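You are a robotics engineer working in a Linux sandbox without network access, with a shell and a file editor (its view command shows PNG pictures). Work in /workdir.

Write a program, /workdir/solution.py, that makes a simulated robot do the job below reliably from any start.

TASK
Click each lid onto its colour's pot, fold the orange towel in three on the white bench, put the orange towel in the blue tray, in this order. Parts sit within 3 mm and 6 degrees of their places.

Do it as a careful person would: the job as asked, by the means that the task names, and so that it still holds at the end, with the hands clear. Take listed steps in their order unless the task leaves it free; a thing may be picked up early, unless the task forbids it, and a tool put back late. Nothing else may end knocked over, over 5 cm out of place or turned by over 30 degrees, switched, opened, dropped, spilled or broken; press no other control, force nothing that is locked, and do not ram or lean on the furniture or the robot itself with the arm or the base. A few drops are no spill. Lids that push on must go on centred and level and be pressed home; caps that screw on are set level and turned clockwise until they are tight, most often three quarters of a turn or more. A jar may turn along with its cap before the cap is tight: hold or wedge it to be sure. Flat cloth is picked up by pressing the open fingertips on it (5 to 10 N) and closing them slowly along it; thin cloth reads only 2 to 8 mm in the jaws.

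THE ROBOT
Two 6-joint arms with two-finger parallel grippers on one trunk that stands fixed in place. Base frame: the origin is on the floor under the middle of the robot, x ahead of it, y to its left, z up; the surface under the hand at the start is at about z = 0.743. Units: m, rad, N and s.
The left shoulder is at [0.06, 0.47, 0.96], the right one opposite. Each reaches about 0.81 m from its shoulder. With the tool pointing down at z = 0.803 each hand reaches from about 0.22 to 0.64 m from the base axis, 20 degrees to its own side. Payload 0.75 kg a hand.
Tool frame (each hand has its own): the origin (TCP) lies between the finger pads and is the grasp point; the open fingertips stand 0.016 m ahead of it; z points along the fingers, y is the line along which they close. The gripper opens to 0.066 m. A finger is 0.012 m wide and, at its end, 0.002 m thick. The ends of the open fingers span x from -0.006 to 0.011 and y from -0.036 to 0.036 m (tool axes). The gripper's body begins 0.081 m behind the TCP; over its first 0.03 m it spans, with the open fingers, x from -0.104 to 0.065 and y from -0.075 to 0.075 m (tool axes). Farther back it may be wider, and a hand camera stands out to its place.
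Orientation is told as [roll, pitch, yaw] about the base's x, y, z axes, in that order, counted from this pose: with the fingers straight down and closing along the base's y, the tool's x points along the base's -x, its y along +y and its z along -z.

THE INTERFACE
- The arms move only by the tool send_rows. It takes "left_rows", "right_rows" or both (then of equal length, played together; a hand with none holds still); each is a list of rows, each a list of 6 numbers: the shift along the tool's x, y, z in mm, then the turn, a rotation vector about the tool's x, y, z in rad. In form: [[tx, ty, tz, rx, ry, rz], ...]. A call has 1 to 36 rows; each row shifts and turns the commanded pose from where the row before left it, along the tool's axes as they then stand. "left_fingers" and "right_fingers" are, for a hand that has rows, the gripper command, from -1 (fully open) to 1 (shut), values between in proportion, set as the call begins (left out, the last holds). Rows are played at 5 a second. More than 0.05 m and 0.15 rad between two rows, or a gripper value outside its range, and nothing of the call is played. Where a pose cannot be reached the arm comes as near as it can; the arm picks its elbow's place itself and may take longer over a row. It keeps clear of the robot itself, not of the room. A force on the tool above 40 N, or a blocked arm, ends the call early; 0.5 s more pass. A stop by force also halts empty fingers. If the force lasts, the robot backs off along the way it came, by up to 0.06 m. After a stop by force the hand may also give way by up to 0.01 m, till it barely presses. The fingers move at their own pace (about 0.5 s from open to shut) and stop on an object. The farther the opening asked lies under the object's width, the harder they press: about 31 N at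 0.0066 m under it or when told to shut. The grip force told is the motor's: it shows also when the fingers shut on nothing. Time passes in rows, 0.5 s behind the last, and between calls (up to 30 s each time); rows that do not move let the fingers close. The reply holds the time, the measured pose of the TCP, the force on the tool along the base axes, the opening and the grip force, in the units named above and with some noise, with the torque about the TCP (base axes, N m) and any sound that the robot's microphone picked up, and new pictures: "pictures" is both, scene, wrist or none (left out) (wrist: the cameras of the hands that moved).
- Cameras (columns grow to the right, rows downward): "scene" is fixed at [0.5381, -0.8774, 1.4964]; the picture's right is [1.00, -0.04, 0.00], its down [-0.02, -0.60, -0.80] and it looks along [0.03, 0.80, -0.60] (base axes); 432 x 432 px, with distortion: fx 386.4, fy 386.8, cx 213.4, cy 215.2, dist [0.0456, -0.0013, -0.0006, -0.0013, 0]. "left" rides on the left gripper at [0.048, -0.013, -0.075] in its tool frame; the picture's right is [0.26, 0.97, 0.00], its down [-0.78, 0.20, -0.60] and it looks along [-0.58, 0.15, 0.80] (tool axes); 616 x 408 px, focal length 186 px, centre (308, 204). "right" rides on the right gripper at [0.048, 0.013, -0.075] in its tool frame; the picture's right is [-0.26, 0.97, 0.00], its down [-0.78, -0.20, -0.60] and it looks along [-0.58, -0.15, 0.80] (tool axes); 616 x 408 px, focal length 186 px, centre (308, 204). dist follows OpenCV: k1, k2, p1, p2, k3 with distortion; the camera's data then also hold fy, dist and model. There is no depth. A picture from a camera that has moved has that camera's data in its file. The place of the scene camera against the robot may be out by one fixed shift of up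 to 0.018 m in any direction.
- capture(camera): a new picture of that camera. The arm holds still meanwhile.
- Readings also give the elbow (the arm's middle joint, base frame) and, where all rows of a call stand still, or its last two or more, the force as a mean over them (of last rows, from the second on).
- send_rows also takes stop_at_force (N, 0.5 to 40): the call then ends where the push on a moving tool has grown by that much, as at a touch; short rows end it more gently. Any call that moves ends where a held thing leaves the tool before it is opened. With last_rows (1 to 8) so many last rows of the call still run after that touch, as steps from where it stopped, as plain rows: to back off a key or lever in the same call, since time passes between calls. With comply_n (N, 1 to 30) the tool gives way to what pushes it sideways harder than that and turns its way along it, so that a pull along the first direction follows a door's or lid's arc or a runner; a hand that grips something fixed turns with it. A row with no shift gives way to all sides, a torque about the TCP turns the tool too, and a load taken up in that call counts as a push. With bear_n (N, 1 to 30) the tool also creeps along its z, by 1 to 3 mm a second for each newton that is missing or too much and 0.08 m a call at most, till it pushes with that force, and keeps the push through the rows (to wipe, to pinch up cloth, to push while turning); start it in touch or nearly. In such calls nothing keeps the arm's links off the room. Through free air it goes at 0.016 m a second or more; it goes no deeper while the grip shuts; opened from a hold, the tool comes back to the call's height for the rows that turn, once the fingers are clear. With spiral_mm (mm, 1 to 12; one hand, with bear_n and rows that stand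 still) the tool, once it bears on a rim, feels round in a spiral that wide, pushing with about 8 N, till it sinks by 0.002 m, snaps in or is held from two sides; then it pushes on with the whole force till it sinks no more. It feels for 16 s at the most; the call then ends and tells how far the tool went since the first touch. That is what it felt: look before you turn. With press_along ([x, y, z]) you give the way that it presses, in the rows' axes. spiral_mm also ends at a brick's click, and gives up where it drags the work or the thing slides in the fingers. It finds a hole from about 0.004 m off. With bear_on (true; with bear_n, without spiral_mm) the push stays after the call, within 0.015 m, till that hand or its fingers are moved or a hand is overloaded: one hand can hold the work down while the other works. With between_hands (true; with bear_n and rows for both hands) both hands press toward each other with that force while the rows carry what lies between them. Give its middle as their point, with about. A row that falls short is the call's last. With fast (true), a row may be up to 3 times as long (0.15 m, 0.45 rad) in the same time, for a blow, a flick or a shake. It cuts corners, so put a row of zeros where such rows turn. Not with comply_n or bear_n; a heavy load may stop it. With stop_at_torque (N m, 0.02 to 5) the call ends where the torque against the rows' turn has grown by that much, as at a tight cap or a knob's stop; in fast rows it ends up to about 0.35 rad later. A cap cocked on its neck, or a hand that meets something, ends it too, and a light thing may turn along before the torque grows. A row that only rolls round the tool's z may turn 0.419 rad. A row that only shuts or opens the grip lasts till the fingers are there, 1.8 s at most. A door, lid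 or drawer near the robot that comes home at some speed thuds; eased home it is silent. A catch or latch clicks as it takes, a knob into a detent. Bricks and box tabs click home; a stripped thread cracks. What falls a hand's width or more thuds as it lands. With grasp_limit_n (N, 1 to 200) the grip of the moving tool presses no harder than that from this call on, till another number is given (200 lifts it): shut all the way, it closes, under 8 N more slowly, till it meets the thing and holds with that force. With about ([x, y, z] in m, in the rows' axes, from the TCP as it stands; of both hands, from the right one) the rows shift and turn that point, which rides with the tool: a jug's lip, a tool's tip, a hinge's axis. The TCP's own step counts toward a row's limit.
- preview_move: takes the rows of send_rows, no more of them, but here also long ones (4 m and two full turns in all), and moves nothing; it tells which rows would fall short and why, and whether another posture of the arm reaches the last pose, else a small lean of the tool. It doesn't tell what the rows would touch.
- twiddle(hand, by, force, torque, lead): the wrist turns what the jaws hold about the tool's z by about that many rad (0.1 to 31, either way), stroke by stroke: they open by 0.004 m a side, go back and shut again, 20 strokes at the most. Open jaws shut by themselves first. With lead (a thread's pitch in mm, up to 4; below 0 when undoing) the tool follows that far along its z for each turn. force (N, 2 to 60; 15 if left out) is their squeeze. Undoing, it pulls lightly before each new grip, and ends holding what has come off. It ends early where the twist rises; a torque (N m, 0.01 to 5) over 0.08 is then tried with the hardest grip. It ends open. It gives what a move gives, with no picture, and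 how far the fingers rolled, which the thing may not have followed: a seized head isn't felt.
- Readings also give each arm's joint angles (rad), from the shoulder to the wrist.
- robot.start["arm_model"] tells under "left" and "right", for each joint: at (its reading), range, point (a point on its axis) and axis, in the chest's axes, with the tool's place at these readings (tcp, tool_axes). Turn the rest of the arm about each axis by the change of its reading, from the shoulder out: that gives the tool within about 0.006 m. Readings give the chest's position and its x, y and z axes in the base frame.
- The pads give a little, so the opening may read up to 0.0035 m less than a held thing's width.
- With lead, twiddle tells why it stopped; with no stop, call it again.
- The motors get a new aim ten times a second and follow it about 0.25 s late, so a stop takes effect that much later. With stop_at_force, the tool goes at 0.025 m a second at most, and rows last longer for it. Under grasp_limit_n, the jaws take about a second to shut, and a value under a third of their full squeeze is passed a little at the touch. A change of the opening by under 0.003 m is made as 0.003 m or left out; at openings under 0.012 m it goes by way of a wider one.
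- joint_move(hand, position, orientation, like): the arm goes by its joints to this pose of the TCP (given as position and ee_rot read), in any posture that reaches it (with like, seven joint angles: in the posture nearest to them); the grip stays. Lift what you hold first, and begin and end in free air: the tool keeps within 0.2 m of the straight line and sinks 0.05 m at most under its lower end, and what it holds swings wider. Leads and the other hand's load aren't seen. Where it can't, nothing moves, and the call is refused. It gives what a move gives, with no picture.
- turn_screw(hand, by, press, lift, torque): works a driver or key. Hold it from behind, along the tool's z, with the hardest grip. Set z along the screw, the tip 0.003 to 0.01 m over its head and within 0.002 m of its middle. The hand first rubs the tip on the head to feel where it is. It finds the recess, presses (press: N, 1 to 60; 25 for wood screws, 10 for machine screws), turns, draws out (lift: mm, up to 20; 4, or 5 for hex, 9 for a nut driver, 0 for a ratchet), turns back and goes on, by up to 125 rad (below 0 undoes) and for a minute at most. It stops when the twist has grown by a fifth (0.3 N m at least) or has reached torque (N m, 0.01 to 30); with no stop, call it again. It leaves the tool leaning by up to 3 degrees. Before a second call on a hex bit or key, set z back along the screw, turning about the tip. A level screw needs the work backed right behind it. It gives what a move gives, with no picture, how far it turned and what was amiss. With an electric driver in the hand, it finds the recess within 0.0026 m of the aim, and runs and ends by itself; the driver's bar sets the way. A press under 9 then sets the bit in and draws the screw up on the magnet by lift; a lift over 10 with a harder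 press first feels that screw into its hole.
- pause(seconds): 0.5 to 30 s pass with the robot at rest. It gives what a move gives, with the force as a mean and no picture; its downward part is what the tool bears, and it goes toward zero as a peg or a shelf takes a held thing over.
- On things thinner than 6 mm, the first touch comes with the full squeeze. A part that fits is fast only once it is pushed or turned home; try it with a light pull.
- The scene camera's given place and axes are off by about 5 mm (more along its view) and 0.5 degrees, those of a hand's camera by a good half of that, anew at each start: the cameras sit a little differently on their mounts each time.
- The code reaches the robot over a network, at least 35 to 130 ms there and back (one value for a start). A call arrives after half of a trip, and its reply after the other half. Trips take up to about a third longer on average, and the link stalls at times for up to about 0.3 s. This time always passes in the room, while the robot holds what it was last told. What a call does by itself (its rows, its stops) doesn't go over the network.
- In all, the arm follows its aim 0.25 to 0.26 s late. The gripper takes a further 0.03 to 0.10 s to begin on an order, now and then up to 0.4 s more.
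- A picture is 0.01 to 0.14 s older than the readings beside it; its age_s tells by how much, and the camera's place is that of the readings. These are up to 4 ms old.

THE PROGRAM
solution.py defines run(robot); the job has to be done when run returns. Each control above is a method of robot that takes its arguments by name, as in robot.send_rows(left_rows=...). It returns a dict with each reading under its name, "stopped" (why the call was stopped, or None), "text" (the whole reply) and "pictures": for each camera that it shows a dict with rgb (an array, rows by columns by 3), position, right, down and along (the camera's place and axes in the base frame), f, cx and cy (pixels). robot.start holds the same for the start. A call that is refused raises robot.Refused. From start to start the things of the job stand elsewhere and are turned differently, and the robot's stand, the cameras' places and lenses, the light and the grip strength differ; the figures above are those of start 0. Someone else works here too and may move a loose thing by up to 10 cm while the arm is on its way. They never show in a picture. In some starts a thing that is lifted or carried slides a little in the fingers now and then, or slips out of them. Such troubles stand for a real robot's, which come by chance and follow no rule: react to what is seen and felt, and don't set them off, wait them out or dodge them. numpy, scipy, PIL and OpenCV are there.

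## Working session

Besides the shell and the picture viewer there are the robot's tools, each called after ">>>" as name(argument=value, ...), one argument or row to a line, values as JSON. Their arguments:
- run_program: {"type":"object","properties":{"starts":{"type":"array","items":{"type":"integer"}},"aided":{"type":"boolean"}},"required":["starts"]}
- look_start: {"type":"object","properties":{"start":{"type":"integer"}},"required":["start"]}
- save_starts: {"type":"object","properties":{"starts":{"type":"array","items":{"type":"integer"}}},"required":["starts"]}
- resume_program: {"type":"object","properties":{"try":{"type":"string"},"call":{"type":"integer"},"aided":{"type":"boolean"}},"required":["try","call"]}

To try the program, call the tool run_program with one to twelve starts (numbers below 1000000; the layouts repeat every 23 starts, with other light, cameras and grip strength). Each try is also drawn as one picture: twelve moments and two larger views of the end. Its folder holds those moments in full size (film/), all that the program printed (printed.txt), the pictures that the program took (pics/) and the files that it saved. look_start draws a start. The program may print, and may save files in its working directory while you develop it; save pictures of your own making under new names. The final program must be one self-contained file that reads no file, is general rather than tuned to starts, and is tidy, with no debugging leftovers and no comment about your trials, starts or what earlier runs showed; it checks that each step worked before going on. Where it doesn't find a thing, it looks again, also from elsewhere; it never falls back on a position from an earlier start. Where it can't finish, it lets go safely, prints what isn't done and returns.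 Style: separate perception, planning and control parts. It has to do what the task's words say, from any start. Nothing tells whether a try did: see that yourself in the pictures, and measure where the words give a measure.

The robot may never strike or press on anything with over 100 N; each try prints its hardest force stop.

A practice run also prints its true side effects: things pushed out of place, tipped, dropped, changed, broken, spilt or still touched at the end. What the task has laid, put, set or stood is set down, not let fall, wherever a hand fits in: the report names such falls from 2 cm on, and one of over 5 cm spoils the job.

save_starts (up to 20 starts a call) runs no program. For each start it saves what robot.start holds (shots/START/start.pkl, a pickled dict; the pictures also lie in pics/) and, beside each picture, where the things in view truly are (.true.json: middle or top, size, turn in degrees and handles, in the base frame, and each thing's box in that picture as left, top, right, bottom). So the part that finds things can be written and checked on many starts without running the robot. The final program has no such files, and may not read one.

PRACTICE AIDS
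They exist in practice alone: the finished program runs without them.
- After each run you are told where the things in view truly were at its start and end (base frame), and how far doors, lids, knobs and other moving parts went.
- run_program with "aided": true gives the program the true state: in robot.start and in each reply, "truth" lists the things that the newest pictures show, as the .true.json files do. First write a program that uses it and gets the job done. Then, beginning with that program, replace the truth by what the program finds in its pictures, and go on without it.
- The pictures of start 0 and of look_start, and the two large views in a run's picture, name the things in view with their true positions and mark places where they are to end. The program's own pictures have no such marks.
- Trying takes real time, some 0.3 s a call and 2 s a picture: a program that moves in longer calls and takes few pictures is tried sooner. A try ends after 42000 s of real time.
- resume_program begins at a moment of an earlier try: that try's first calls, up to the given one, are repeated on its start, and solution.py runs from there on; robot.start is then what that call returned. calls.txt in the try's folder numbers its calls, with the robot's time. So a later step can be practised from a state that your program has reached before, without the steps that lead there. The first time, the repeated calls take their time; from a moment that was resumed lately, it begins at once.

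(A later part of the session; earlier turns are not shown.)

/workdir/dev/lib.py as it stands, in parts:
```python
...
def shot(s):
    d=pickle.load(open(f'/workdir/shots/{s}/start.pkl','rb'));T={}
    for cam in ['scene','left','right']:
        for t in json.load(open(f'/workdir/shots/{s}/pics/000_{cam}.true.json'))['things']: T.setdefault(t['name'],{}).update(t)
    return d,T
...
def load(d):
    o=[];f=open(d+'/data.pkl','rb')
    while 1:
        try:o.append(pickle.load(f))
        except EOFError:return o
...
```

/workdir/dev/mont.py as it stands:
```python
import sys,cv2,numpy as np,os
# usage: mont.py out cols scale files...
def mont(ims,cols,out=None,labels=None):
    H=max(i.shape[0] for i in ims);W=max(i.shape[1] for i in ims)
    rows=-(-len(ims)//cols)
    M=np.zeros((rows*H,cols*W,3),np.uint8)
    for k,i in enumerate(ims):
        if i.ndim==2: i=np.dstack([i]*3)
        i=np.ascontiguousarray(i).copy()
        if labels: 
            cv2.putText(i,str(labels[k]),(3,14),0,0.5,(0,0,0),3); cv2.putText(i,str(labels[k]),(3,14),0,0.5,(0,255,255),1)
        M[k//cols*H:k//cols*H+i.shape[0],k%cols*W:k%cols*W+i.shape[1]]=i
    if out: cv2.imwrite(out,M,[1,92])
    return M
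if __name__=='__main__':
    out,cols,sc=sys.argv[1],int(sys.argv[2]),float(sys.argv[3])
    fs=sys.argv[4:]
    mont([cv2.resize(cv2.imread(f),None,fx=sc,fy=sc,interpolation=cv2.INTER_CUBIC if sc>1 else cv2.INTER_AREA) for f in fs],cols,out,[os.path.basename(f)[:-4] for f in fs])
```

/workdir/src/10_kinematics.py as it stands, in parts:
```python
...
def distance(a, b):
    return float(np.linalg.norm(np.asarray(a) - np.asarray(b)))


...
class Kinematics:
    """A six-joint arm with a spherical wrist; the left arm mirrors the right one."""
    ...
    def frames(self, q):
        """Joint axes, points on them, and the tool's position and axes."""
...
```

```bash
cd /workdir; grep -v "TEXT" runs/019_start21/log.txt | head -30; grep -c . runs/019_start21/log.txt; grep TEXT runs/019_start21/log.txt | head -20; head -30 runs/019_start15/log.txt | cut -c1-200; cat src/70_lids.py
```

```text
42
#35 44s TEXT heard: snap
#39 52s TEXT left hand out of reach, approached as far as the arm can: row 20 (row 20: the arm would meet the robot's body; short by 0.014 m and 0.017 rad)
#41 55s TEXT left hand out of reach, approached as far as the arm can: row 9 (row 9: the arm would meet the robot's body; short by 0.007 m and 0.0 rad)
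#43 58s TEXT left hand out of reach, approached as far as the arm can: row 10 (row 10: the arm would meet the robot's body; short by 0.007 m and 0.035 rad)
#45 59s TEXT left hand out of reach, approached as far as the arm can: row 1 (row 1: the arm would meet the robot's body; short by 0.029 m and 0.14 rad)
#47 60s TEXT left hand out of reach, approached as far as the arm can: row 1 (row 1: the arm would meet the robot's body; short by 0.03 m and 0.14 rad)
#51 62s TEXT left hand out of reach, approached as far as the arm can: row 1 (row 1: the arm would meet the robot's body; short by 0.029 m and 0.14 rad)
#55 64s TEXT left hand out of reach, approached as far as the arm can: row 1 (row 1: the arm would meet the robot's body; short by 0.029 m and 0.14 rad)
#59 66s TEXT left hand out of reach, approached as far as the arm can: row 1 (row 1: the arm would meet the robot's body; short by 0.028 m and 0.14 rad)
#61 67s TEXT left hand out of reach, approached as far as the arm can: row 1 (row 1: the arm would meet the robot's body; short by 0.029 m and 0.14 rad)
#65 69s TEXT left hand out of reach, approached as far as the arm can: row 1 (row 1: the arm would meet the robot's body; short by 0.03 m and 0.14 rad)
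#69 71s TEXT left hand out of reach, approached as far as the arm can: row 1 (row 1: the arm would meet the robot's body; short by 0.027 m and 0.14 rad)
#73 73s TEXT left hand out of reach, approached as far as the arm can: row 1 (row 1: the arm would meet the robot's body; short by 0.03 m and 0.14 rad)
#75 74s TEXT left hand out of reach, approached as far as the arm can: row 1 (row 1: the arm would meet the robot's body; short by 0.029 m and 0.14 rad)
#79 76s TEXT left hand out of reach, approached as far as the arm can: row 1 (row 1: the arm would meet the robot's body; short by 0.03 m and 0.14 rad)
#83 78s TEXT left hand out of reach, approached as far as the arm can: row 1 (row 1: the arm would meet the robot's body; short by 0.031 m and 0.14 rad)
#87 80s TEXT left hand out of reach, approached as far as the arm can: row 1 (row 1: the arm would meet the robot's body; short by 0.029 m and 0.14 rad)
#91 83s TEXT left hand out of reach, approached as far as the arm can: row 1 (row 1: the arm would meet the robot's body; short by 0.029 m and 0.14 rad)
#94 86s TEXT left hand out of reach, approached as far as the arm can: row 1 (row 1: the arm would meet the robot's body; short by 0.035 m and 0.14 rad)
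#96 87s TEXT left hand out of reach, approached as far as the arm can: row 1 (row 1: the arm would meet the robot's body; short by 0.034 m and 0.14 rad)
#40 51s TEXT heard: snap
#50 66s TEXT heard: thud
#95 132s TEXT heard: snap
#126 172s TEXT heard: snap
#155 212s TEXT heard: snap
#213 295s > push_block_back
#217 303s SEE start {} folds 0 170x204 r45 whole True 0.28 top 61 [[-114,49,15],[39,101,2],[69,37,2],[-46,-115,4]]
#218 304s CHECKPOINT folds0
#218 304s PLAN hem 1 0.15 [[0.415, -0.075], [0.559, 0.043]] 0.216
#223 317s TOUCH 3 [(3, 11, -0.5), (5, 9, 0.0)]
#225 320s PINCH True [('r', 0.0027, 0), ('l', 0.002, 24)]
#227 330s LETGO [('r', 0.0027, 14, [1.0, 2.0, 2.0]), ('l', 0.002, 13, [-9.0, 4.0, 2.0])]
#229 334s < carry True
#233 342s SEE hem {'PINCH_WIDTH': 0.066, 'PINCH_INSET': 0.007, 'RELEASE_WIDTH': 0.04, 'RELEASE_HEIGHT': 0.012, 'SWEEP': 0.025, 'PRESS': 5.0, 'touch': [(3, 11, -0.5), (5, 9, 0.0)], 'held': [2.7, 2.0], 
#234 344s CHECKPOINT folds0
#234 344s PLAN LAY 2 0.12 [[0.332, 0.215], [0.283, -0.027]] 0.25
#241 358s TOUCH 5 [(3, 12, -0.0), (3, 14, 0.0)]
#243 360s LETGO [('r', 0.002, 24, [0.0, -0.0, -5.0]), ('l', 0.0, 24, [0.0, 1.0, -4.0])]
#245 363s PINCH False [('r', 0.025, 0), ('l', 0.025, 0)]
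#249 372s SEE LAY {'PINCH_WIDTH': 0.052, 'PINCH_INSET': 0.002, 'RELEASE_WIDTH': 0.025, 'RELEASE_HEIGHT': 0.012, 'SWEEP': 0.05, 'PRESS': 5.0, 'touch': [(3, 12, -0.0), (3, 14, 0.0)], 'op': [2.0, 0.0], '
#250 373s CHECKPOINT folds0
#250 373s PLAN LAY 2 0.13 [[0.31, 0.203], [0.27, -0.028]] 0.24
#257 387s TOUCH 5 [(3, 12, 0.1), (3, 14, 0.5)]
#259 395s PINCH True [('r', 0.002, 0), ('l', 0.0027, 0)]
#261 404s LETGO [('r', 0.002, 10, [-9.0, -9.0, 2.0]), ('l', 0.0027, 9, [1.0, -1.0, 3.0])]
#263 408s < carry True
#267 416s SEE LAY {'PINCH_WIDTH': 0.066, 'PINCH_INSET': 0.007, 'RELEASE_WIDTH': 0.025, 'RELEASE_HEIGHT': 0.007, 'SWEEP': 0.05, 'PRESS': 5.0, 'touch': [(3, 12, 0.1), (3, 14, 0.5)], 'held': [2.0, 2.7], 
#268 418s CHECKPOINT folds1
#268 418s PLAN LAY 1 0.15 [[0.326, 0.157], [0.319, -0.089]] 0.25
#273 430s TOUCH 3 [(2, 17, 0.3), (3, 19, 0.4)]
# ======================================================================================
# Control: the lids
# ======================================================================================

class LidJob:
    """Clicks each lid onto the pot of its colour.

    A lid fits more closely than the arm can aim. So it is hooked on: tipped with its near side low, slid
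    forward till that side meets the pot, which centres it, and then levelled and pushed down.
    """

    GRIP_HEIGHT, TIPPED, EASY_REACH = 0.0045, 0.2, 0.675
    HOOK = ((-0.007, 0.011, TIPPED), (-0.007, -0.0015, TIPPED), (0.0015, -0.003, 0.15), (0.0015, -0.005, 0.0),
            (0.0, -0.009, 0.0))

    def __init__(self, lookout):
        self.lookout, self.rig, self.survey, self.arm = lookout, lookout.rig, lookout.survey, lookout.rig.left
        self.pots, self.places = {}, {}
        self.on, self.clicked = set(), set()
        self.tilt, self.drawn = 0.0, np.zeros(3)

    def run(self):
        self.find_block()
        for _ in range(4):
            for name in self.waiting():
                if np.linalg.norm(self.reach_to(name)) > self.EASY_REACH and name not in self.on:
                    self.draw_block_near(name)
                self.cap(name)
            self.find_block()
            if not self.waiting():
                break
        self.push_block_back()
        if self.waiting():
            raise Unfinished("these lids are not clicked on: " + ", ".join(self.waiting()))

    def reach_to(self, name):
        return at_height(self.rim(name) - self.arm.kinematics.shoulder, 0)

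    def waiting(self):
        """The colours that are still to be done, the nearest pot first."""
        return sorted(set(LID_COLOURS) - self.clicked, key=lambda name: np.linalg.norm(self.reach_to(name)))

    def draw_block_near(self, name):
        """Takes an open pot and slides the block by it till the farthest pot is within easy reach."""
        arm, reach = self.arm, self.reach_to(self.waiting()[-1])
        shift = unit(reach) * (self.EASY_REACH - 0.02) - reach
        tool = self.hover(name, plan_tilt(self.survey, arm.kinematics, [self.rim(name), self.rim(name) + shift]),
                          opening=FULL_OPENING)
        block = self.track_block(self.lookout.look(arm))
        if not block:
            return self.find_block()
        tool = tool.shifted(self.rim(name, block) - tool.place([0.006, 0, 0.001]))
        self.rig.settle(arm, tool.raised(0.02), 0.002)
        self.rig.go(arm, tool, free=False)
        self.rig.grip([arm], 0.0)
        self.rig.go(arm, tool.shifted(shift), speed=0.06, free=False)
        self.release()
        self.find_block()
        self.drawn = self.drawn + at_height(self.survey.pose("block").position - block.position, 0)

    def push_block_back(self):
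        """Pushes the block back to where it stood, with the half-open fingers against its middle pot."""
        arm = self.arm
        for _ in range(3):
            if np.linalg.norm(self.drawn) < 0.025:
                return
            block, way = self.survey.pose("block"), -unit(self.drawn)
            middle = block.position + UP * 0.035
            first, last = plan_push(self.survey, arm.kinematics, [middle - 0.03 * way, middle - 0.025 * way - self.drawn])
            self.rig.travel({arm: first.raised(0.05)}, opening=0.028)
            self.rig.settle(arm, first.raised(0.025), 0.002)
            self.rig.go(arm, first, last, speed=0.05, free=False)
            self.rig.go(arm, arm.pose.shifted(-0.004 * way), arm.pose.shifted(0.04 * UP - 0.015 * way))
            self.find_block()
            self.drawn = self.drawn + at_height(self.survey.pose("block").position - block.position, 0)

    def release(self):
        self.rig.go(self.arm, self.arm.pose, free=False)
        self.rig.grip([self.arm], FULL_OPENING)
        self.rig.go(self.arm, self.arm.goal.raised(0.04))

    def cap(self, name):
        self.rig.clicks = 0
        if (self.lift_off(name) or self.pick(name)) and not self.put_on(name) and self.arm.holds_lid:
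            self.put_back(name)
        for _ in range(2):
            if name in self.on and not self.rig.clicks:
                self.press(name)
        if name in self.on and self.rig.clicks:
            self.clicked.add(name)

    def rim(self, name, block=None):
        return (block or self.survey.pose("block")).place(at_height(POT_SPOTS[self.pots[name]], POT_HEIGHT))

    def note_lids(self, picture):
        """Remembers where the picture shows loose lids."""
        block = self.survey.pose("block") if "block" in self.survey else spot_block(picture, self.survey.bench_z)
        places = {name: spot_lid(picture, self.survey.bench_z, name, block) for name in set(LID_COLOURS) - self.on}
        self.places.update({name: place for name, place in places.items() if place is not None})

    def find_block(self):
        for picture in self.lookout.pictures(self.arm):
            self.note_lids(picture)
            guess = spot_block(picture, self.survey.bench_z)
            if guess and self.identify_block(self.lookout.look_around(self.arm, guess.position, 0.11)):
                return
        raise Unfinished("the pots were not found")

    def identify_block(self, picture):
        guess = spot_block(picture, self.survey.bench_z)
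        pots = guess and assign_pots(picture, guess)
        fit = pots and fit_block(picture, guess, 0.012, {pots[name]: name for name in self.on})
        if fit:
            self.pots = pots
            self.rig.sight("block", picture, fit)
            self.on -= {name for name in self.on if shows_rim(picture, fit, pots[name])}
            self.clicked &= self.on
        return bool(fit)

    def track_block(self, picture):
        """The block in a close picture, if it still stands about where it stood."""
        lids = {self.pots[name]: name for name in self.on}
        fits = [fit_block(picture, self.survey.pose("block").shifted(shift), 0.006, lids, LEVEL)
                for shift in [np.zeros(3), *circle(0.006, 6)[0]]]
        return self.rig.sight("block", picture, cheapest((-fit.support.sum(), fit) for fit in fits if fit)[1])

    def find_lid(self, name):
        if name not in self.places:
            for picture in self.lookout.pictures(self.arm):
                self.note_lids(picture)
                if name in self.places:
                    break
        return self.places.pop(name, None)

    def pick(self, name):
        arm = self.arm
        for attempt in range(4):
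            place = self.find_lid(name)
            if place is None:
                return False
            self.tilt = plan_tilt(self.survey, arm.kinematics, [place, self.rim(name)], self.TIPPED)
            tool = easiest_yaw(self.survey, arm.kinematics, place, abs(self.tilt - 0.2 * attempt))[1]
            self.rig.travel({arm: tool.shifted(0.04 * UP - 0.025 * tool.axes[:, 2])}, opening=FULL_OPENING)
            picture = self.lookout.look(arm)
            seen = spot_lid(picture, self.survey.bench_z, name, self.survey.pose("block"))
            lid = seen is not None and fit_lid(picture, name, Pose(seen, np.eye(3)), 0.01)
            if seen is not None:
                self.places[name] = seen
            if lid and distance(seen, place) < 0.035 and self.grasp(lid, picture):
                return True
        return False

    def lift_off(self, name):
        """Takes up again a lid that lies on its pot without having clicked."""
        if name not in self.on:
            return False
        self.tilt = plan_tilt(self.survey, self.arm.kinematics, [self.rim(name)], self.TIPPED)
        self.hover(name, self.tilt, opening=FULL_OPENING)
        picture = self.lookout.look(self.arm)
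        guess = Pose(self.rim(name, self.track_block(picture)) - UP * 0.006, np.eye(3))
        lid = fit_lid(picture, name, guess, 0.012, PERCHED)
        self.on.discard(name)
        return bool(lid) and distance(lid.position, guess.position) < 0.02 and self.grasp(lid, picture)

    def grasp(self, lid, picture):
        arm = self.arm
        tool = easiest_yaw(self.survey, arm.kinematics, lid.position + UP * self.GRIP_HEIGHT, self.tilt,
                           hindrance=lambda option: 0.6 * clutter_under_fingers(picture, option))[1]
        self.rig.travel({arm: tool.raised(0.045)}, 0.05)
        self.rig.settle(arm, tool.raised(0.014), 0.002)
        self.rig.go(arm, tool, free=False)
        self.rig.grip([arm], 0.0)
        arm.load = tool.relative(Pose(lid.position, level_axes(tool)))
        if not arm.holds_lid:
            self.rig.grip([arm], FULL_OPENING)
            self.rig.go(arm, tool.raised(0.05))
        return arm.holds_lid

    def hover(self, name, tilt, **options):
        """Goes to where the camera sees a pot's mouth clear of the fingers; gives the pose for working on it."""
        tool = easiest_yaw(self.survey, self.arm.kinematics, self.rim(name), tilt, self.TIPPED)[1]
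        axes = tool.axes @ turn_y(-self.TIPPED)
        self.rig.travel({self.arm: Pose(tool.position + axes @ [-0.042, 0, -0.05], axes)}, 0.075, **options)
        return tool

    def put_back(self, name):
        tip = self.places[name] + UP * (self.GRIP_HEIGHT + 0.002)
        tool = easiest_yaw(self.survey, self.arm.kinematics, tip, self.tilt)[1]
        self.rig.travel({self.arm: tool}, 0.085, free=False)
        self.rig.grip([self.arm], FULL_OPENING)

    def put_on(self, name):
        arm = self.arm
        for _ in range(4):
            self.hover(name, self.tilt)
            if not arm.holds_lid:
                return False
            picture = self.rig.hand_picture(arm)
            lid = fit_lid(picture, name, arm.pose.carry(arm.load), 0.007, IN_HAND)
            if not lid or lid.axes[2, 2] < np.cos(2.2 * self.TIPPED):
                return False
            grasp = lid.relative(arm.pose)
            block = self.track_block(picture.hiding(lid_mask(picture, lid, 0.002)))
            if not block:
                self.find_block()
            elif self.hook(name, Pose(self.rim(name, block), level_axes(arm.pose)), grasp):
                return True
        return False

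    def hook(self, name, rim, grasp):
        """Sets the held lid over the rim and lets go of it; False, still holding it, if it doesn't go on."""
        arm = self.arm
        path = [rim.carry(Pose(np.array([ahead, 0, up]), turn_y(-tipped))).carry(grasp) for ahead, up, tipped in self.HOOK]
        self.rig.settle(arm, path[0])
        self.rig.go(arm, path[1].raised(-0.001), free=False)
        lag = 0.002 + np.clip(arm.pose.position[2] - path[1].position[2], 0, 0.004)
        self.rig.go(arm, *[pose.raised(-lag) for pose in path[1:]], speed=0.04, free=False)
        if not self.rig.clicks:
            self.rig.go(arm, arm.pose.raised(path[-1].position[2] - arm.pose.position[2] - 0.01), free=False)
        if not (self.rig.clicks or arm.holds_lid and arm.pose.position[2] < path[-1].position[2] + 0.0055):
            return False
        self.on.add(name)
        self.release()
        return True

    def press(self, name):
        """Presses on the lid's middle with the shut fingertips, ever harder, till it clicks."""
        arm = self.arm
        tool = self.hover(name, plan_tilt(self.survey, arm.kinematics, [self.rim(name)]), opening=0.02)
        block = self.track_block(self.lookout.look(arm))
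        if not block:
            return self.find_block()
        top = self.rim(name, block) + UP * (SEATED_LID_TOP - POT_HEIGHT)
        tool = tool.shifted(top - tool.place(FINGERTIP))
        self.rig.settle(arm, tool.raised(0.012), 0.002)
        self.rig.go(arm, tool, free=False)
        for force in (14, 22, 28, 33, 37, 40):
            if self.rig.clicks or np.linalg.norm(arm.force) > 35:
                break
            arm.push = -UP * force
            self.rig.go(arm, tool.raised(arm.pose.position[2] - tool.position[2] - 0.0005), free=False, rest=1)
        arm.push = np.zeros(3)
        self.rig.go(arm, tool.raised(0.04))
```

View /workdir/runs/019_start21/film.png

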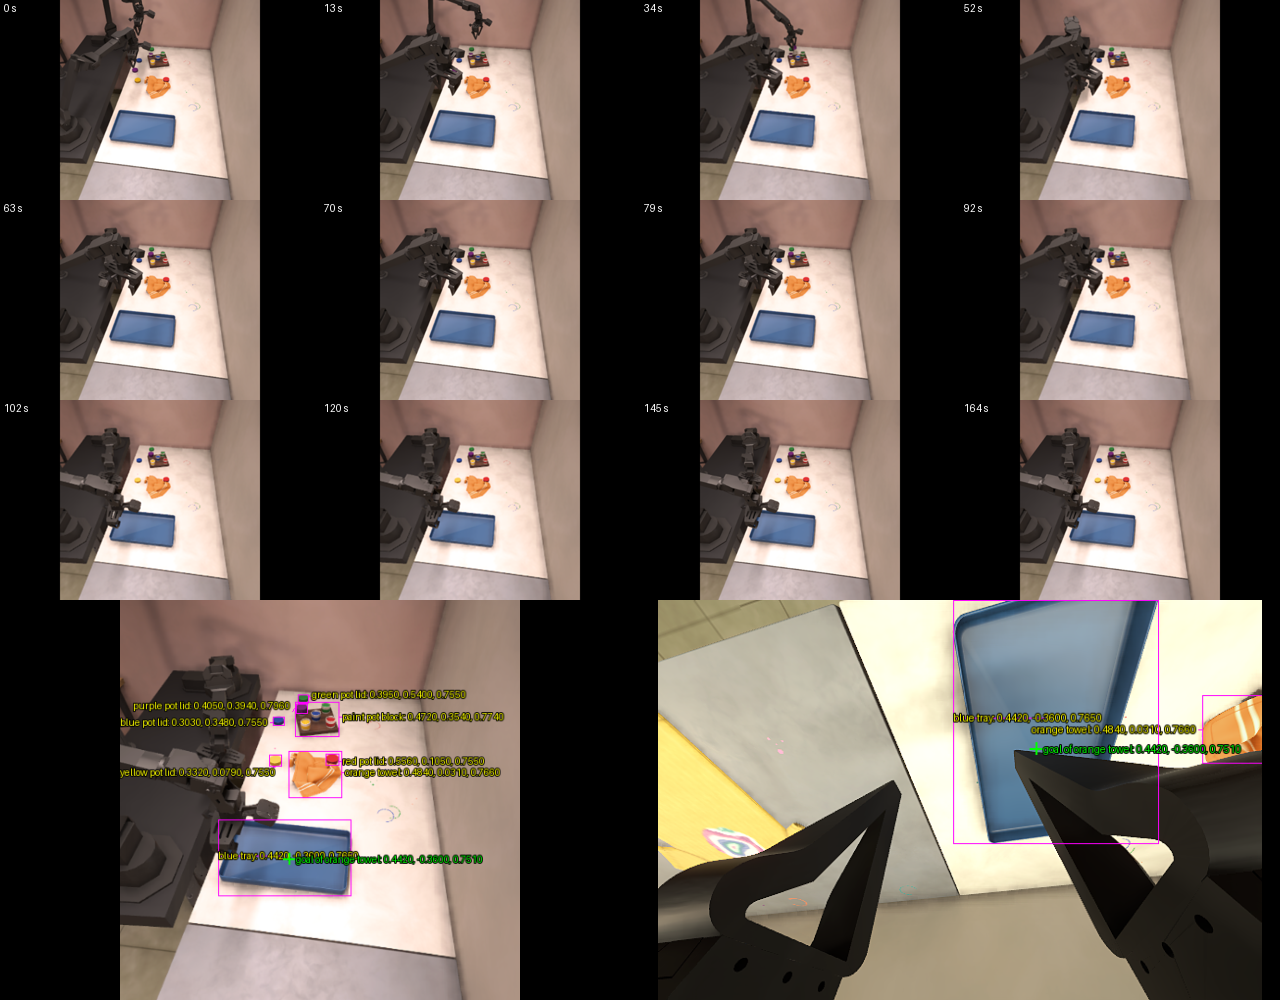

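```bash
cd /workdir && cat src/10_kinematics.py dev/lib.py; sed -n 38,48p runs/019_start21/calls.txt | cut -c1-300; grep -h "robot's body\|out of reach" runs/019_start*/log.txt runs/018_start*/log.txt | sed 's/[0-9.]\+/N/g' | sort | uniq -c | sort -rn | head; grep -c "out of reach" runs/019_start*/log.txt
```

```text
# ======================================================================================
# Geometry and arm kinematics
# ======================================================================================

UP = np.array([0.0, 0.0, 1.0])
FINGERS_DOWN = np.diag([-1.0, 1.0, -1.0])


def unit(v):
    v = np.asarray(v, float)
    return v / np.maximum(np.linalg.norm(v, axis=-1, keepdims=True), 1e-12)


def turn(vector):
    return cv2.Rodrigues(np.asarray(vector, float).reshape(3))[0]


def turn_vector(matrix):
    return Rotation.from_matrix(matrix).as_rotvec()


def turn_y(angle):
    c, s = np.cos(angle), np.sin(angle)
    return np.array([[c, 0, s], [0, 1, 0], [-s, 0, c]])


def turn_z(angle):
    c, s = np.cos(angle), np.sin(angle)
    return np.array([[c, -s, 0], [s, c, 0], [0, 0, 1]])


def turn_between(a, b):
    """The smallest rotation that takes direction a to direction b."""
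    a, b = unit(a), unit(b)
    axis = np.cross(a, b)
    return turn(unit(axis) * np.arctan2(np.linalg.norm(axis), a @ b))


def wrap(angle, period=2 * np.pi):
    return (angle + period / 2) % period - period / 2


def heading(v):
    return float(np.arctan2(v[1], v[0]))


def direction(angle):
    return np.array([np.cos(angle), np.sin(angle)])


def across(v):
    return np.stack([-v[..., 1], v[..., 0]], -1)


def at_height(point, z):
    return np.array([point[0], point[1], z], float)


def distance(a, b):
    return float(np.linalg.norm(np.asarray(a) - np.asarray(b)))


@dataclass
class Pose:
    position: np.ndarray
    axes: np.ndarray

    def __iter__(self):
        return iter((self.position, self.axes))

    def place(self, points):
        return self.position + np.asarray(points) @ self.axes.T

    def local(self, points):
        return (np.asarray(points) - self.position) @ self.axes

    def carry(self, inner):
        return Pose(self.place(inner.position), self.axes @ inner.axes)

    def relative(self, other):
        return Pose(self.local(other.position), self.axes.T @ other.axes)

    def shifted(self, shift):
        return Pose(self.position + shift, self.axes)

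    def raised(self, height):
        return self.shifted(UP * height)

    def toward(self, other, share):
        return Pose(self.position + share * (other.position - self.position),
                    self.axes @ turn(share * turn_vector(self.axes.T @ other.axes)))


ORIGIN = Pose(np.zeros(3), np.eye(3))


def span(a, b):
    """The length of the move between two poses; a turn counts as the shift that takes as long."""
    return max(distance(a.position, b.position), 0.333 * np.linalg.norm(turn_vector(a.axes.T @ b.axes)), 1e-6)


class Kinematics:
    """A six-joint arm with a spherical wrist; the left arm mirrors the right one."""

    UPPER_ARM, ELBOW_OFFSET, FOREARM, HAND = 0.3, 0.05955, 0.3, 0.1998
    KINK = np.arctan2(ELBOW_OFFSET, UPPER_ARM)

    def __init__(self, side, model, chest):
        self.side = side
        self.shoulder = np.round(np.array(chest) + model["point"][1], 3)
        self.limits = np.delete(np.array(model["range"]), 2, axis=0)

    def frames(self, q):
        """Joint axes, points on them, and the tool's position and axes."""
        s = -self.side
        upper = turn_z(s * q[0]) @ turn_y(q[1])
        elbow = self.shoulder + upper @ [self.ELBOW_OFFSET, 0, self.UPPER_ARM]
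        fore = upper @ turn_y(q[2]) @ turn_z(s * q[3])
        wrist = elbow + fore[:, 2] * self.FOREARM
        tool = fore @ turn_y(q[4]) @ turn_z(s * q[5])
        axes = np.array([s * UP, upper[:, 1], upper[:, 1], s * fore[:, 2], fore[:, 1], s * tool[:, 2]])
        points = np.array([self.shoulder, self.shoulder, elbow, wrist, wrist, wrist])
        return axes, points, wrist + tool[:, 2] * self.HAND, tool

    def forward(self, q):
        return self.frames(q)[2:]

    def jacobian(self, q):
        axes, points, tcp, _ = self.frames(q)
        return np.vstack([np.cross(axes, tcp - points).T, axes.T])

    def stretch(self, position, axes):
        return distance(position - axes[:, 2] * self.HAND, self.shoulder)

    def inverse(self, position, axes):
        """Joint angles with the elbow up and the wrist bent down."""
        s = -self.side
        w = position - axes[:, 2] * self.HAND - self.shoulder
        a, b = np.hypot(self.UPPER_ARM, self.ELBOW_OFFSET), self.FOREARM
        bend = np.arccos(np.clip((w @ w - a * a - b * b) / (2 * a * b), -1, 1))
        lift = np.arctan2(np.hypot(w[0], w[1]), w[2]) - np.arctan2(b * np.sin(bend), a + b * np.cos(bend))
        hand = (turn_z(heading(w)) @ turn_y(lift + bend)).T @ axes
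        return np.array([s * heading(w), lift - self.KINK, bend + self.KINK, s * heading(hand[:, 2]),
                         np.arccos(np.clip(hand[2, 2], -1, 1)), s * np.arctan2(hand[2, 1], -hand[2, 0])])

    def true_pose(self, reading, errors):
        """Where the tool is when it is read at a pose; `errors` are an angle for each joint and one shift."""
        return Pose(*self.forward(self.inverse(*reading.shifted(errors[6:])) + errors[:6]))

    def reading_at(self, q, errors):
        return Pose(*self.forward(q - errors[:6])).shifted(-errors[6:])

    def within_reach(self, q):
        """The nearest joint angles that keep off the joints' ends and leave the elbow bent."""
        low = np.maximum(self.limits[:, 0] + 0.02, [-np.inf, -np.inf, self.KINK + 0.12, -np.inf, -np.inf, -np.inf])
        return np.clip(q, low, self.limits[:, 1] - 0.02)

    def effort(self, tool):
        """Zero at an easy pose; it grows toward a joint's end, a straight elbow or a straight wrist."""
        q = self.inverse(*tool)
        beyond = self.stretch(*tool) - np.hypot(self.UPPER_ARM, self.ELBOW_OFFSET) - self.FOREARM
        bend = q[2] - self.KINK - 10 * max(beyond, 0)
        margin = min(np.min(q - self.limits[:, 0]), np.min(self.limits[:, 1] - q), bend - 0.2, q[4] - 0.15)
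        return 20 * max(0.1 - margin, 0) + 2 * max(0.6 - bend, 0) + max(0.45 - q[4], 0)


import glob,pickle,json,sys
sys.path.insert(0,'/workdir/dev')
from mont import mont
for f in sorted(glob.glob('/workdir/src/*.py')): exec(compile(open(f).read(),f,'exec'))
np.set_printoptions(suppress=True,precision=3,linewidth=170)
def shot(s):
    d=pickle.load(open(f'/workdir/shots/{s}/start.pkl','rb'));T={}
    for cam in ['scene','left','right']:
        for t in json.load(open(f'/workdir/shots/{s}/pics/000_{cam}.true.json'))['things']: T.setdefault(t['name'],{}).update(t)
    return d,T
def bgr(c,g=200): return np.ascontiguousarray(np.clip(c[...,::-1]*g,0,255).astype(np.uint8))
def load(d):
    o=[];f=open(d+'/data.pkl','rb')
    while 1:
        try:o.append(pickle.load(f))
        except EOFError:return o
def pic(e):
    P=Picture(e['pic'],e['pic']['white']);P.hidden=np.unpackbits(e['pic']['hidden']).reshape(P.hidden.shape).astype(np.float32);return P
def truth(e):
    T={}
    for t in e['truth'] or []: T.setdefault(t['name'],{}).update(t)
    return T
def draw(P,shape,f,im=None,col=(0,255,0),k=1):
    im=cv2.resize(bgr(P.colour),None,fx=k,fy=k,interpolation=cv2.INTER_CUBIC) if im is None else im
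    for c in shape(f.local(P.position)):
        for p in (P.project(f.place(c.points))+.5)*k-.5:
            if abs(p).max()<5000: cv2.circle(im,tuple((p*16).round().astype(int).tolist()),14,col,-1,cv2.LINE_AA,4)
    return im
def crop(im,c,r):
    c=np.round(c).astype(int); im=cv2.copyMakeBorder(im,2000,2000,2000,2000,cv2.BORDER_CONSTANT); c=np.clip(c,-1000,2500)+2000
    return im[c[1]-r:c[1]+r,c[0]-r:c[0]+r].copy()
def towel_image(t,size=300,tr=None,label='',half=None):
    V=t.view;half=half or np.abs(t.outline-t.centre).max()+.02;k=size/(2*half)
    g=np.stack(np.meshgrid(*[np.arange(size)]*2),-1)/k+t.centre-half;im=bgr(V.at(V.colour,g))
    px=lambda p:tuple(((np.asarray(p)[:2]-t.centre+half)*k).round().astype(int).tolist())
    for p in t.outline: cv2.circle(im,px(p),0,(0,0,0),-1)
    for p in tr or []: cv2.circle(im,px(p),2,(255,0,0),-1)
    cv2.putText(im,label,(2,11),0,.38,(0,0,0));return im,px
def sheet_of(ims,cols):
    ims=ims+[ims[0]*0]*(-len(ims)%cols);cv2.imwrite('/workdir/view/a.jpg',np.vstack([np.hstack(ims[i:i+cols]) for i in range(0,len(ims),cols)]))
38 47.3 s send_rows
39 52.1 s send_rows
40 52.2 s capture
41 54.8 s send_rows
42 55.0 s capture
43 58.0 s send_rows
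44 58.1 s capture
45 59.2 s send_rows
46 59.3 s capture
47 60.3 s send_rows
48 60.4 s capture
     56 #N Ns TEXT left hand out of reach, approached as far as the arm can: row N (row N: the arm would meet the robot's body; short by N m and N rad)
     15 #N Ns TEXT right hand out of reach, approached as far as the arm can: row N (row N: the arm would meet the robot's body; short by N m and N rad)
      6 #N Ns STOPPED stopped in row N (right hand): the arm was blocked (arm near the robot's body); the commanded pose is now the measured one
      4 #N Ns TEXT left hand out of reach, approached as far as the arm can: row N (row N: joint N at its end (N is at the shoulder); short by N m and N rad)
      2 #N Ns TEXT left hand out of reach, approached as far as the arm can: row N (row N: the arm can't take that pose from this posture; short by N m and N rad)
      1 #N Ns TEXT right hand out of reach, approached as far as the arm can: row N (row N: the arm can't take that pose from this posture; short by N m and N rad)
runs/019_start0/log.txt:0
runs/019_start1/log.txt:0
runs/019_start10/log.txt:0
runs/019_start12/log.txt:1
runs/019_start15/log.txt:0
runs/019_start18/log.txt:0
runs/019_start20/log.txt:0
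runs/019_start21/log.txt:41
runs/019_start22/log.txt:0
runs/019_start3/log.txt:0
runs/019_start4/log.txt:0
runs/019_start9/log.txt:2
```

```bash
cd /workdir/dev && cat > t.py <<'E'
from lib import *
d,T=shot(21)
K={n:Kinematics(1 if n=='left' else -1,d['arm_model'][n],d['chest position']) for n in('left','right')}
last=None
for e in load('../runs/019_start21'):
    if e['kind']=='pic' and e['cam']!='scene':
        k=K[e['cam']];q=e['joints'];ax,pts,tcp,tool=k.frames(q)
        l='%s q%s elbow%s wrist%s tcp%s tx%s'%(e['cam'][0],q.round(2),pts[2].round(2),pts[3].round(2),tcp.round(2),tool[:,0].round(1))
        if last is None or distance(last,tcp)>.02: print(e['n'],l)
        last=tcp
print(K['left'].limits)
E
python t.py; grep -h "out of reach\|STOPPED" ../runs/019_start{9,12}/log.txt | cut -c1-220; grep "right hand" ../runs/019_start21/log.txt | head -3
```

```text
3 l q[-0.   -0.21  2.07  0.    1.28  0.  ] elbow[0.06 0.47 1.27] wrist[0.34 0.47 1.18] tcp[0.34 0.47 0.98] tx[-1. -0.  0.]
4 r q[-0.   -0.21  2.07  0.    1.28 -0.  ] elbow[ 0.06 -0.47  1.27] wrist[ 0.34 -0.47  1.18] tcp[ 0.34 -0.47  0.98] tx[-1.  0. -0.]
7 r q[ 0.06  0.04  1.12  0.    1.97 -1.  ] elbow[ 0.13 -0.47  1.26] wrist[ 0.41 -0.45  1.38] tcp[ 0.41 -0.45  1.18] tx[-0.5 -0.9 -0. ]
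8 l q[-0.   -0.21  2.07  0.    1.28  0.03] elbow[0.06 0.47 1.27] wrist[0.34 0.47 1.18] tcp[0.34 0.47 0.98] tx[-1. -0.  0.]
10 l q[ 0.24  0.22  1.54  0.    1.37 -0.03] elbow[0.18 0.44 1.24] wrist[0.47 0.37 1.18] tcp[0.47 0.37 0.98] tx[-1.   0.3 -0. ]
13 r q[ 0.06  0.04  1.12 -0.    1.97 -1.  ] elbow[ 0.13 -0.47  1.26] wrist[ 0.41 -0.45  1.38] tcp[ 0.41 -0.45  1.18] tx[-0.5 -0.9 -0. ]
15 l q[ 0.76  0.11  1.3   0.    1.73 -0.03] elbow[0.13 0.41 1.25] wrist[0.34 0.2  1.3 ] tcp[0.34 0.2  1.1 ] tx[-0.7  0.7  0. ]
17 l q[ 0.86  0.23  2.14 -0.    0.71  0.  ] elbow[0.14 0.38 1.24] wrist[0.28 0.22 1.02] tcp[0.29 0.21 0.83] tx[-0.7  0.8 -0.1]
21 l q[ 0.65  0.32  1.98 -0.    0.71 -0.  ] elbow[0.18 0.38 1.23] wrist[0.36 0.24 1.03] tcp[0.38 0.23 0.83] tx[-0.8  0.6 -0.1]
29 l q[ 0.21  0.11  2.12  0.01  0.64 -0.01] elbow[0.15 0.45 1.25] wrist[0.38 0.4  1.07] tcp[0.43 0.39 0.87] tx[-0.9  0.2 -0.3]
40 l q[ 1.16  0.89  1.05  0.73  0.92 -1.36] elbow[0.17 0.22 1.1 ] wrist[ 0.28 -0.04  0.99] tcp[ 0.21 -0.14  0.84] tx[ 0.4  0.6 -0.6]
42 l q[ 1.23  1.01  0.67  0.36  1.41 -1.5 ] elbow[0.16 0.2  1.07] wrist[ 0.26 -0.08  1.04] tcp[ 0.2  -0.11  0.85] tx[ 0.8  0.4 -0.4]
93 r q[ 0.06  0.05  1.11  0.    1.97 -1.  ] elbow[ 0.13 -0.47  1.26] wrist[ 0.41 -0.45  1.38] tcp[ 0.41 -0.45  1.18] tx[-0.5 -0.9 -0. ]
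95 l q[ 1.31  1.17  0.33  0.11  1.73 -0.44] elbow[0.14 0.18 1.02] wrist[ 0.21 -0.11  1.04] tcp[ 0.19 -0.1   0.84] tx[0.2 1.  0. ]
112 r q[ 0.01 -0.19  2.05  0.    1.29 -0.01] elbow[ 0.06 -0.47  1.27] wrist[ 0.35 -0.47  1.18] tcp[ 0.35 -0.47  0.98] tx[-1. -0.  0.]
115 r q[ 0.76  0.83  0.77  0.01  1.4  -0.03] elbow[ 0.25 -0.29  1.12] wrist[ 0.47 -0.08  1.11] tcp[ 0.48 -0.06  0.91] tx[-0.7 -0.7 -0.1]
118 l q[ 1.31  1.17  0.34  0.11  1.72 -0.44] elbow[0.14 0.18 1.02] wrist[ 0.21 -0.11  1.04] tcp[ 0.19 -0.1   0.84] tx[0.2 1.  0. ]
124 r q[ 0.74  0.23  0.95  0.    1.96 -0.04] elbow[ 0.15 -0.38  1.24] wrist[ 0.36 -0.2   1.35] tcp[ 0.36 -0.2   1.15] tx[-0.7 -0.7 -0. ]
127 l q[ 1.31  1.17  0.33  0.11  1.73 -0.44] elbow[0.14 0.18 1.02] wrist[ 0.21 -0.11  1.04] tcp[ 0.19 -0.1   0.84] tx[0.2 1.  0. ]
129 r q[-0.07 -0.22  1.37 -0.04  1.93  0.59] elbow[ 0.05 -0.47  1.27] wrist[ 0.33 -0.49  1.39] tcp[ 0.34 -0.5   1.19] tx[-0.8  0.6 -0.1]
131 r q[-0.03  0.32  1.05  0.01  1.56 -0.03] elbow[ 0.21 -0.47  1.23] wrist[ 0.51 -0.48  1.28] tcp[ 0.55 -0.48  1.09] tx[-1.  -0.  -0.2]
133 r q[ 0.44  0.38  1.    0.01  1.48 -0.04] elbow[ 0.21 -0.4   1.22] wrist[ 0.48 -0.27  1.27] tcp[ 0.53 -0.25  1.08] tx[-0.9 -0.4 -0.3]
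136 l q[ 1.31  1.19  0.3   0.11  1.74 -0.43] elbow[0.14 0.18 1.02] wrist[ 0.22 -0.11  1.04] tcp[ 0.19 -0.1   0.84] tx[0.2 1.  0. ]
138 r q[ 0.06  0.16  1.15 -0.36  1.85  1.56] elbow[ 0.17 -0.46  1.25] wrist[ 0.46 -0.45  1.33] tcp[ 0.45 -0.51  1.14] tx[ 0.   0.9 -0.3]
142 l q[ 1.31  1.2   0.28  0.11  1.75 -0.43] elbow[0.14 0.18 1.01] wrist[ 0.22 -0.11  1.04] tcp[ 0.19 -0.1   0.84] tx[0.2 1.  0. ]
147 r q[ 0.   -0.21  2.08 -0.    1.28  0.  ] elbow[ 0.05 -0.47  1.27] wrist[ 0.34 -0.47  1.18] tcp[ 0.34 -0.47  0.98] tx[-1.  0.  0.]
150 r q[ 0.75  0.76  0.91  0.01  1.33 -0.03] elbow[ 0.24 -0.3   1.14] wrist[ 0.46 -0.1   1.1 ] tcp[ 0.48 -0.08  0.91] tx[-0.7 -0.7 -0.1]
153 l q[ 1.31  1.2   0.28  0.11  1.75 -0.43] elbow[0.14 0.18 1.01] wrist[ 0.22 -0.11  1.04] tcp[ 0.19 -0.1   0.84] tx[0.2 1.  0. ]
[[-3.054  3.054]
 [-1.815  1.222]
 [ 0.035  3.107]
 [-3.054  3.054]
 [-1.833  2.199]
 [-3.054  3.054]]
#276 491s TEXT left hand out of reach, approached as far as the arm can: row 2 (row 2: joint 2 at its end (1 is at the shoulder); short by 0.005 m and 0.017 rad)
#291 530s TEXT left hand out of reach, approached as far as the arm can: row 5 (row 5: joint 2 at its end (1 is at the shoulder); short by 0.007 m and 0.017 rad)
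#42 53s TEXT left hand out of reach, approached as far as the arm can: row 10 (row 10: joint 2 at its end (1 is at the shoulder); short by 0.025 m and 0.105 rad)
#88 108s STOPPED stopped in row 3 (left hand): the force on the tool passed its limit at 48 N (the readings are from after the stop); the commanded pose is now the measured one
#92 112s STOPPED stopped in row 3 (left hand): the force on the tool passed its limit at 49 N (the readings are from after the stop); the commanded pose is now the measured one
#93 114s STOPPED stopped in row 3 (left hand): the force on the tool passed its limit at 40 N (the readings are from after the stop); the commanded pose is now the measured one
```

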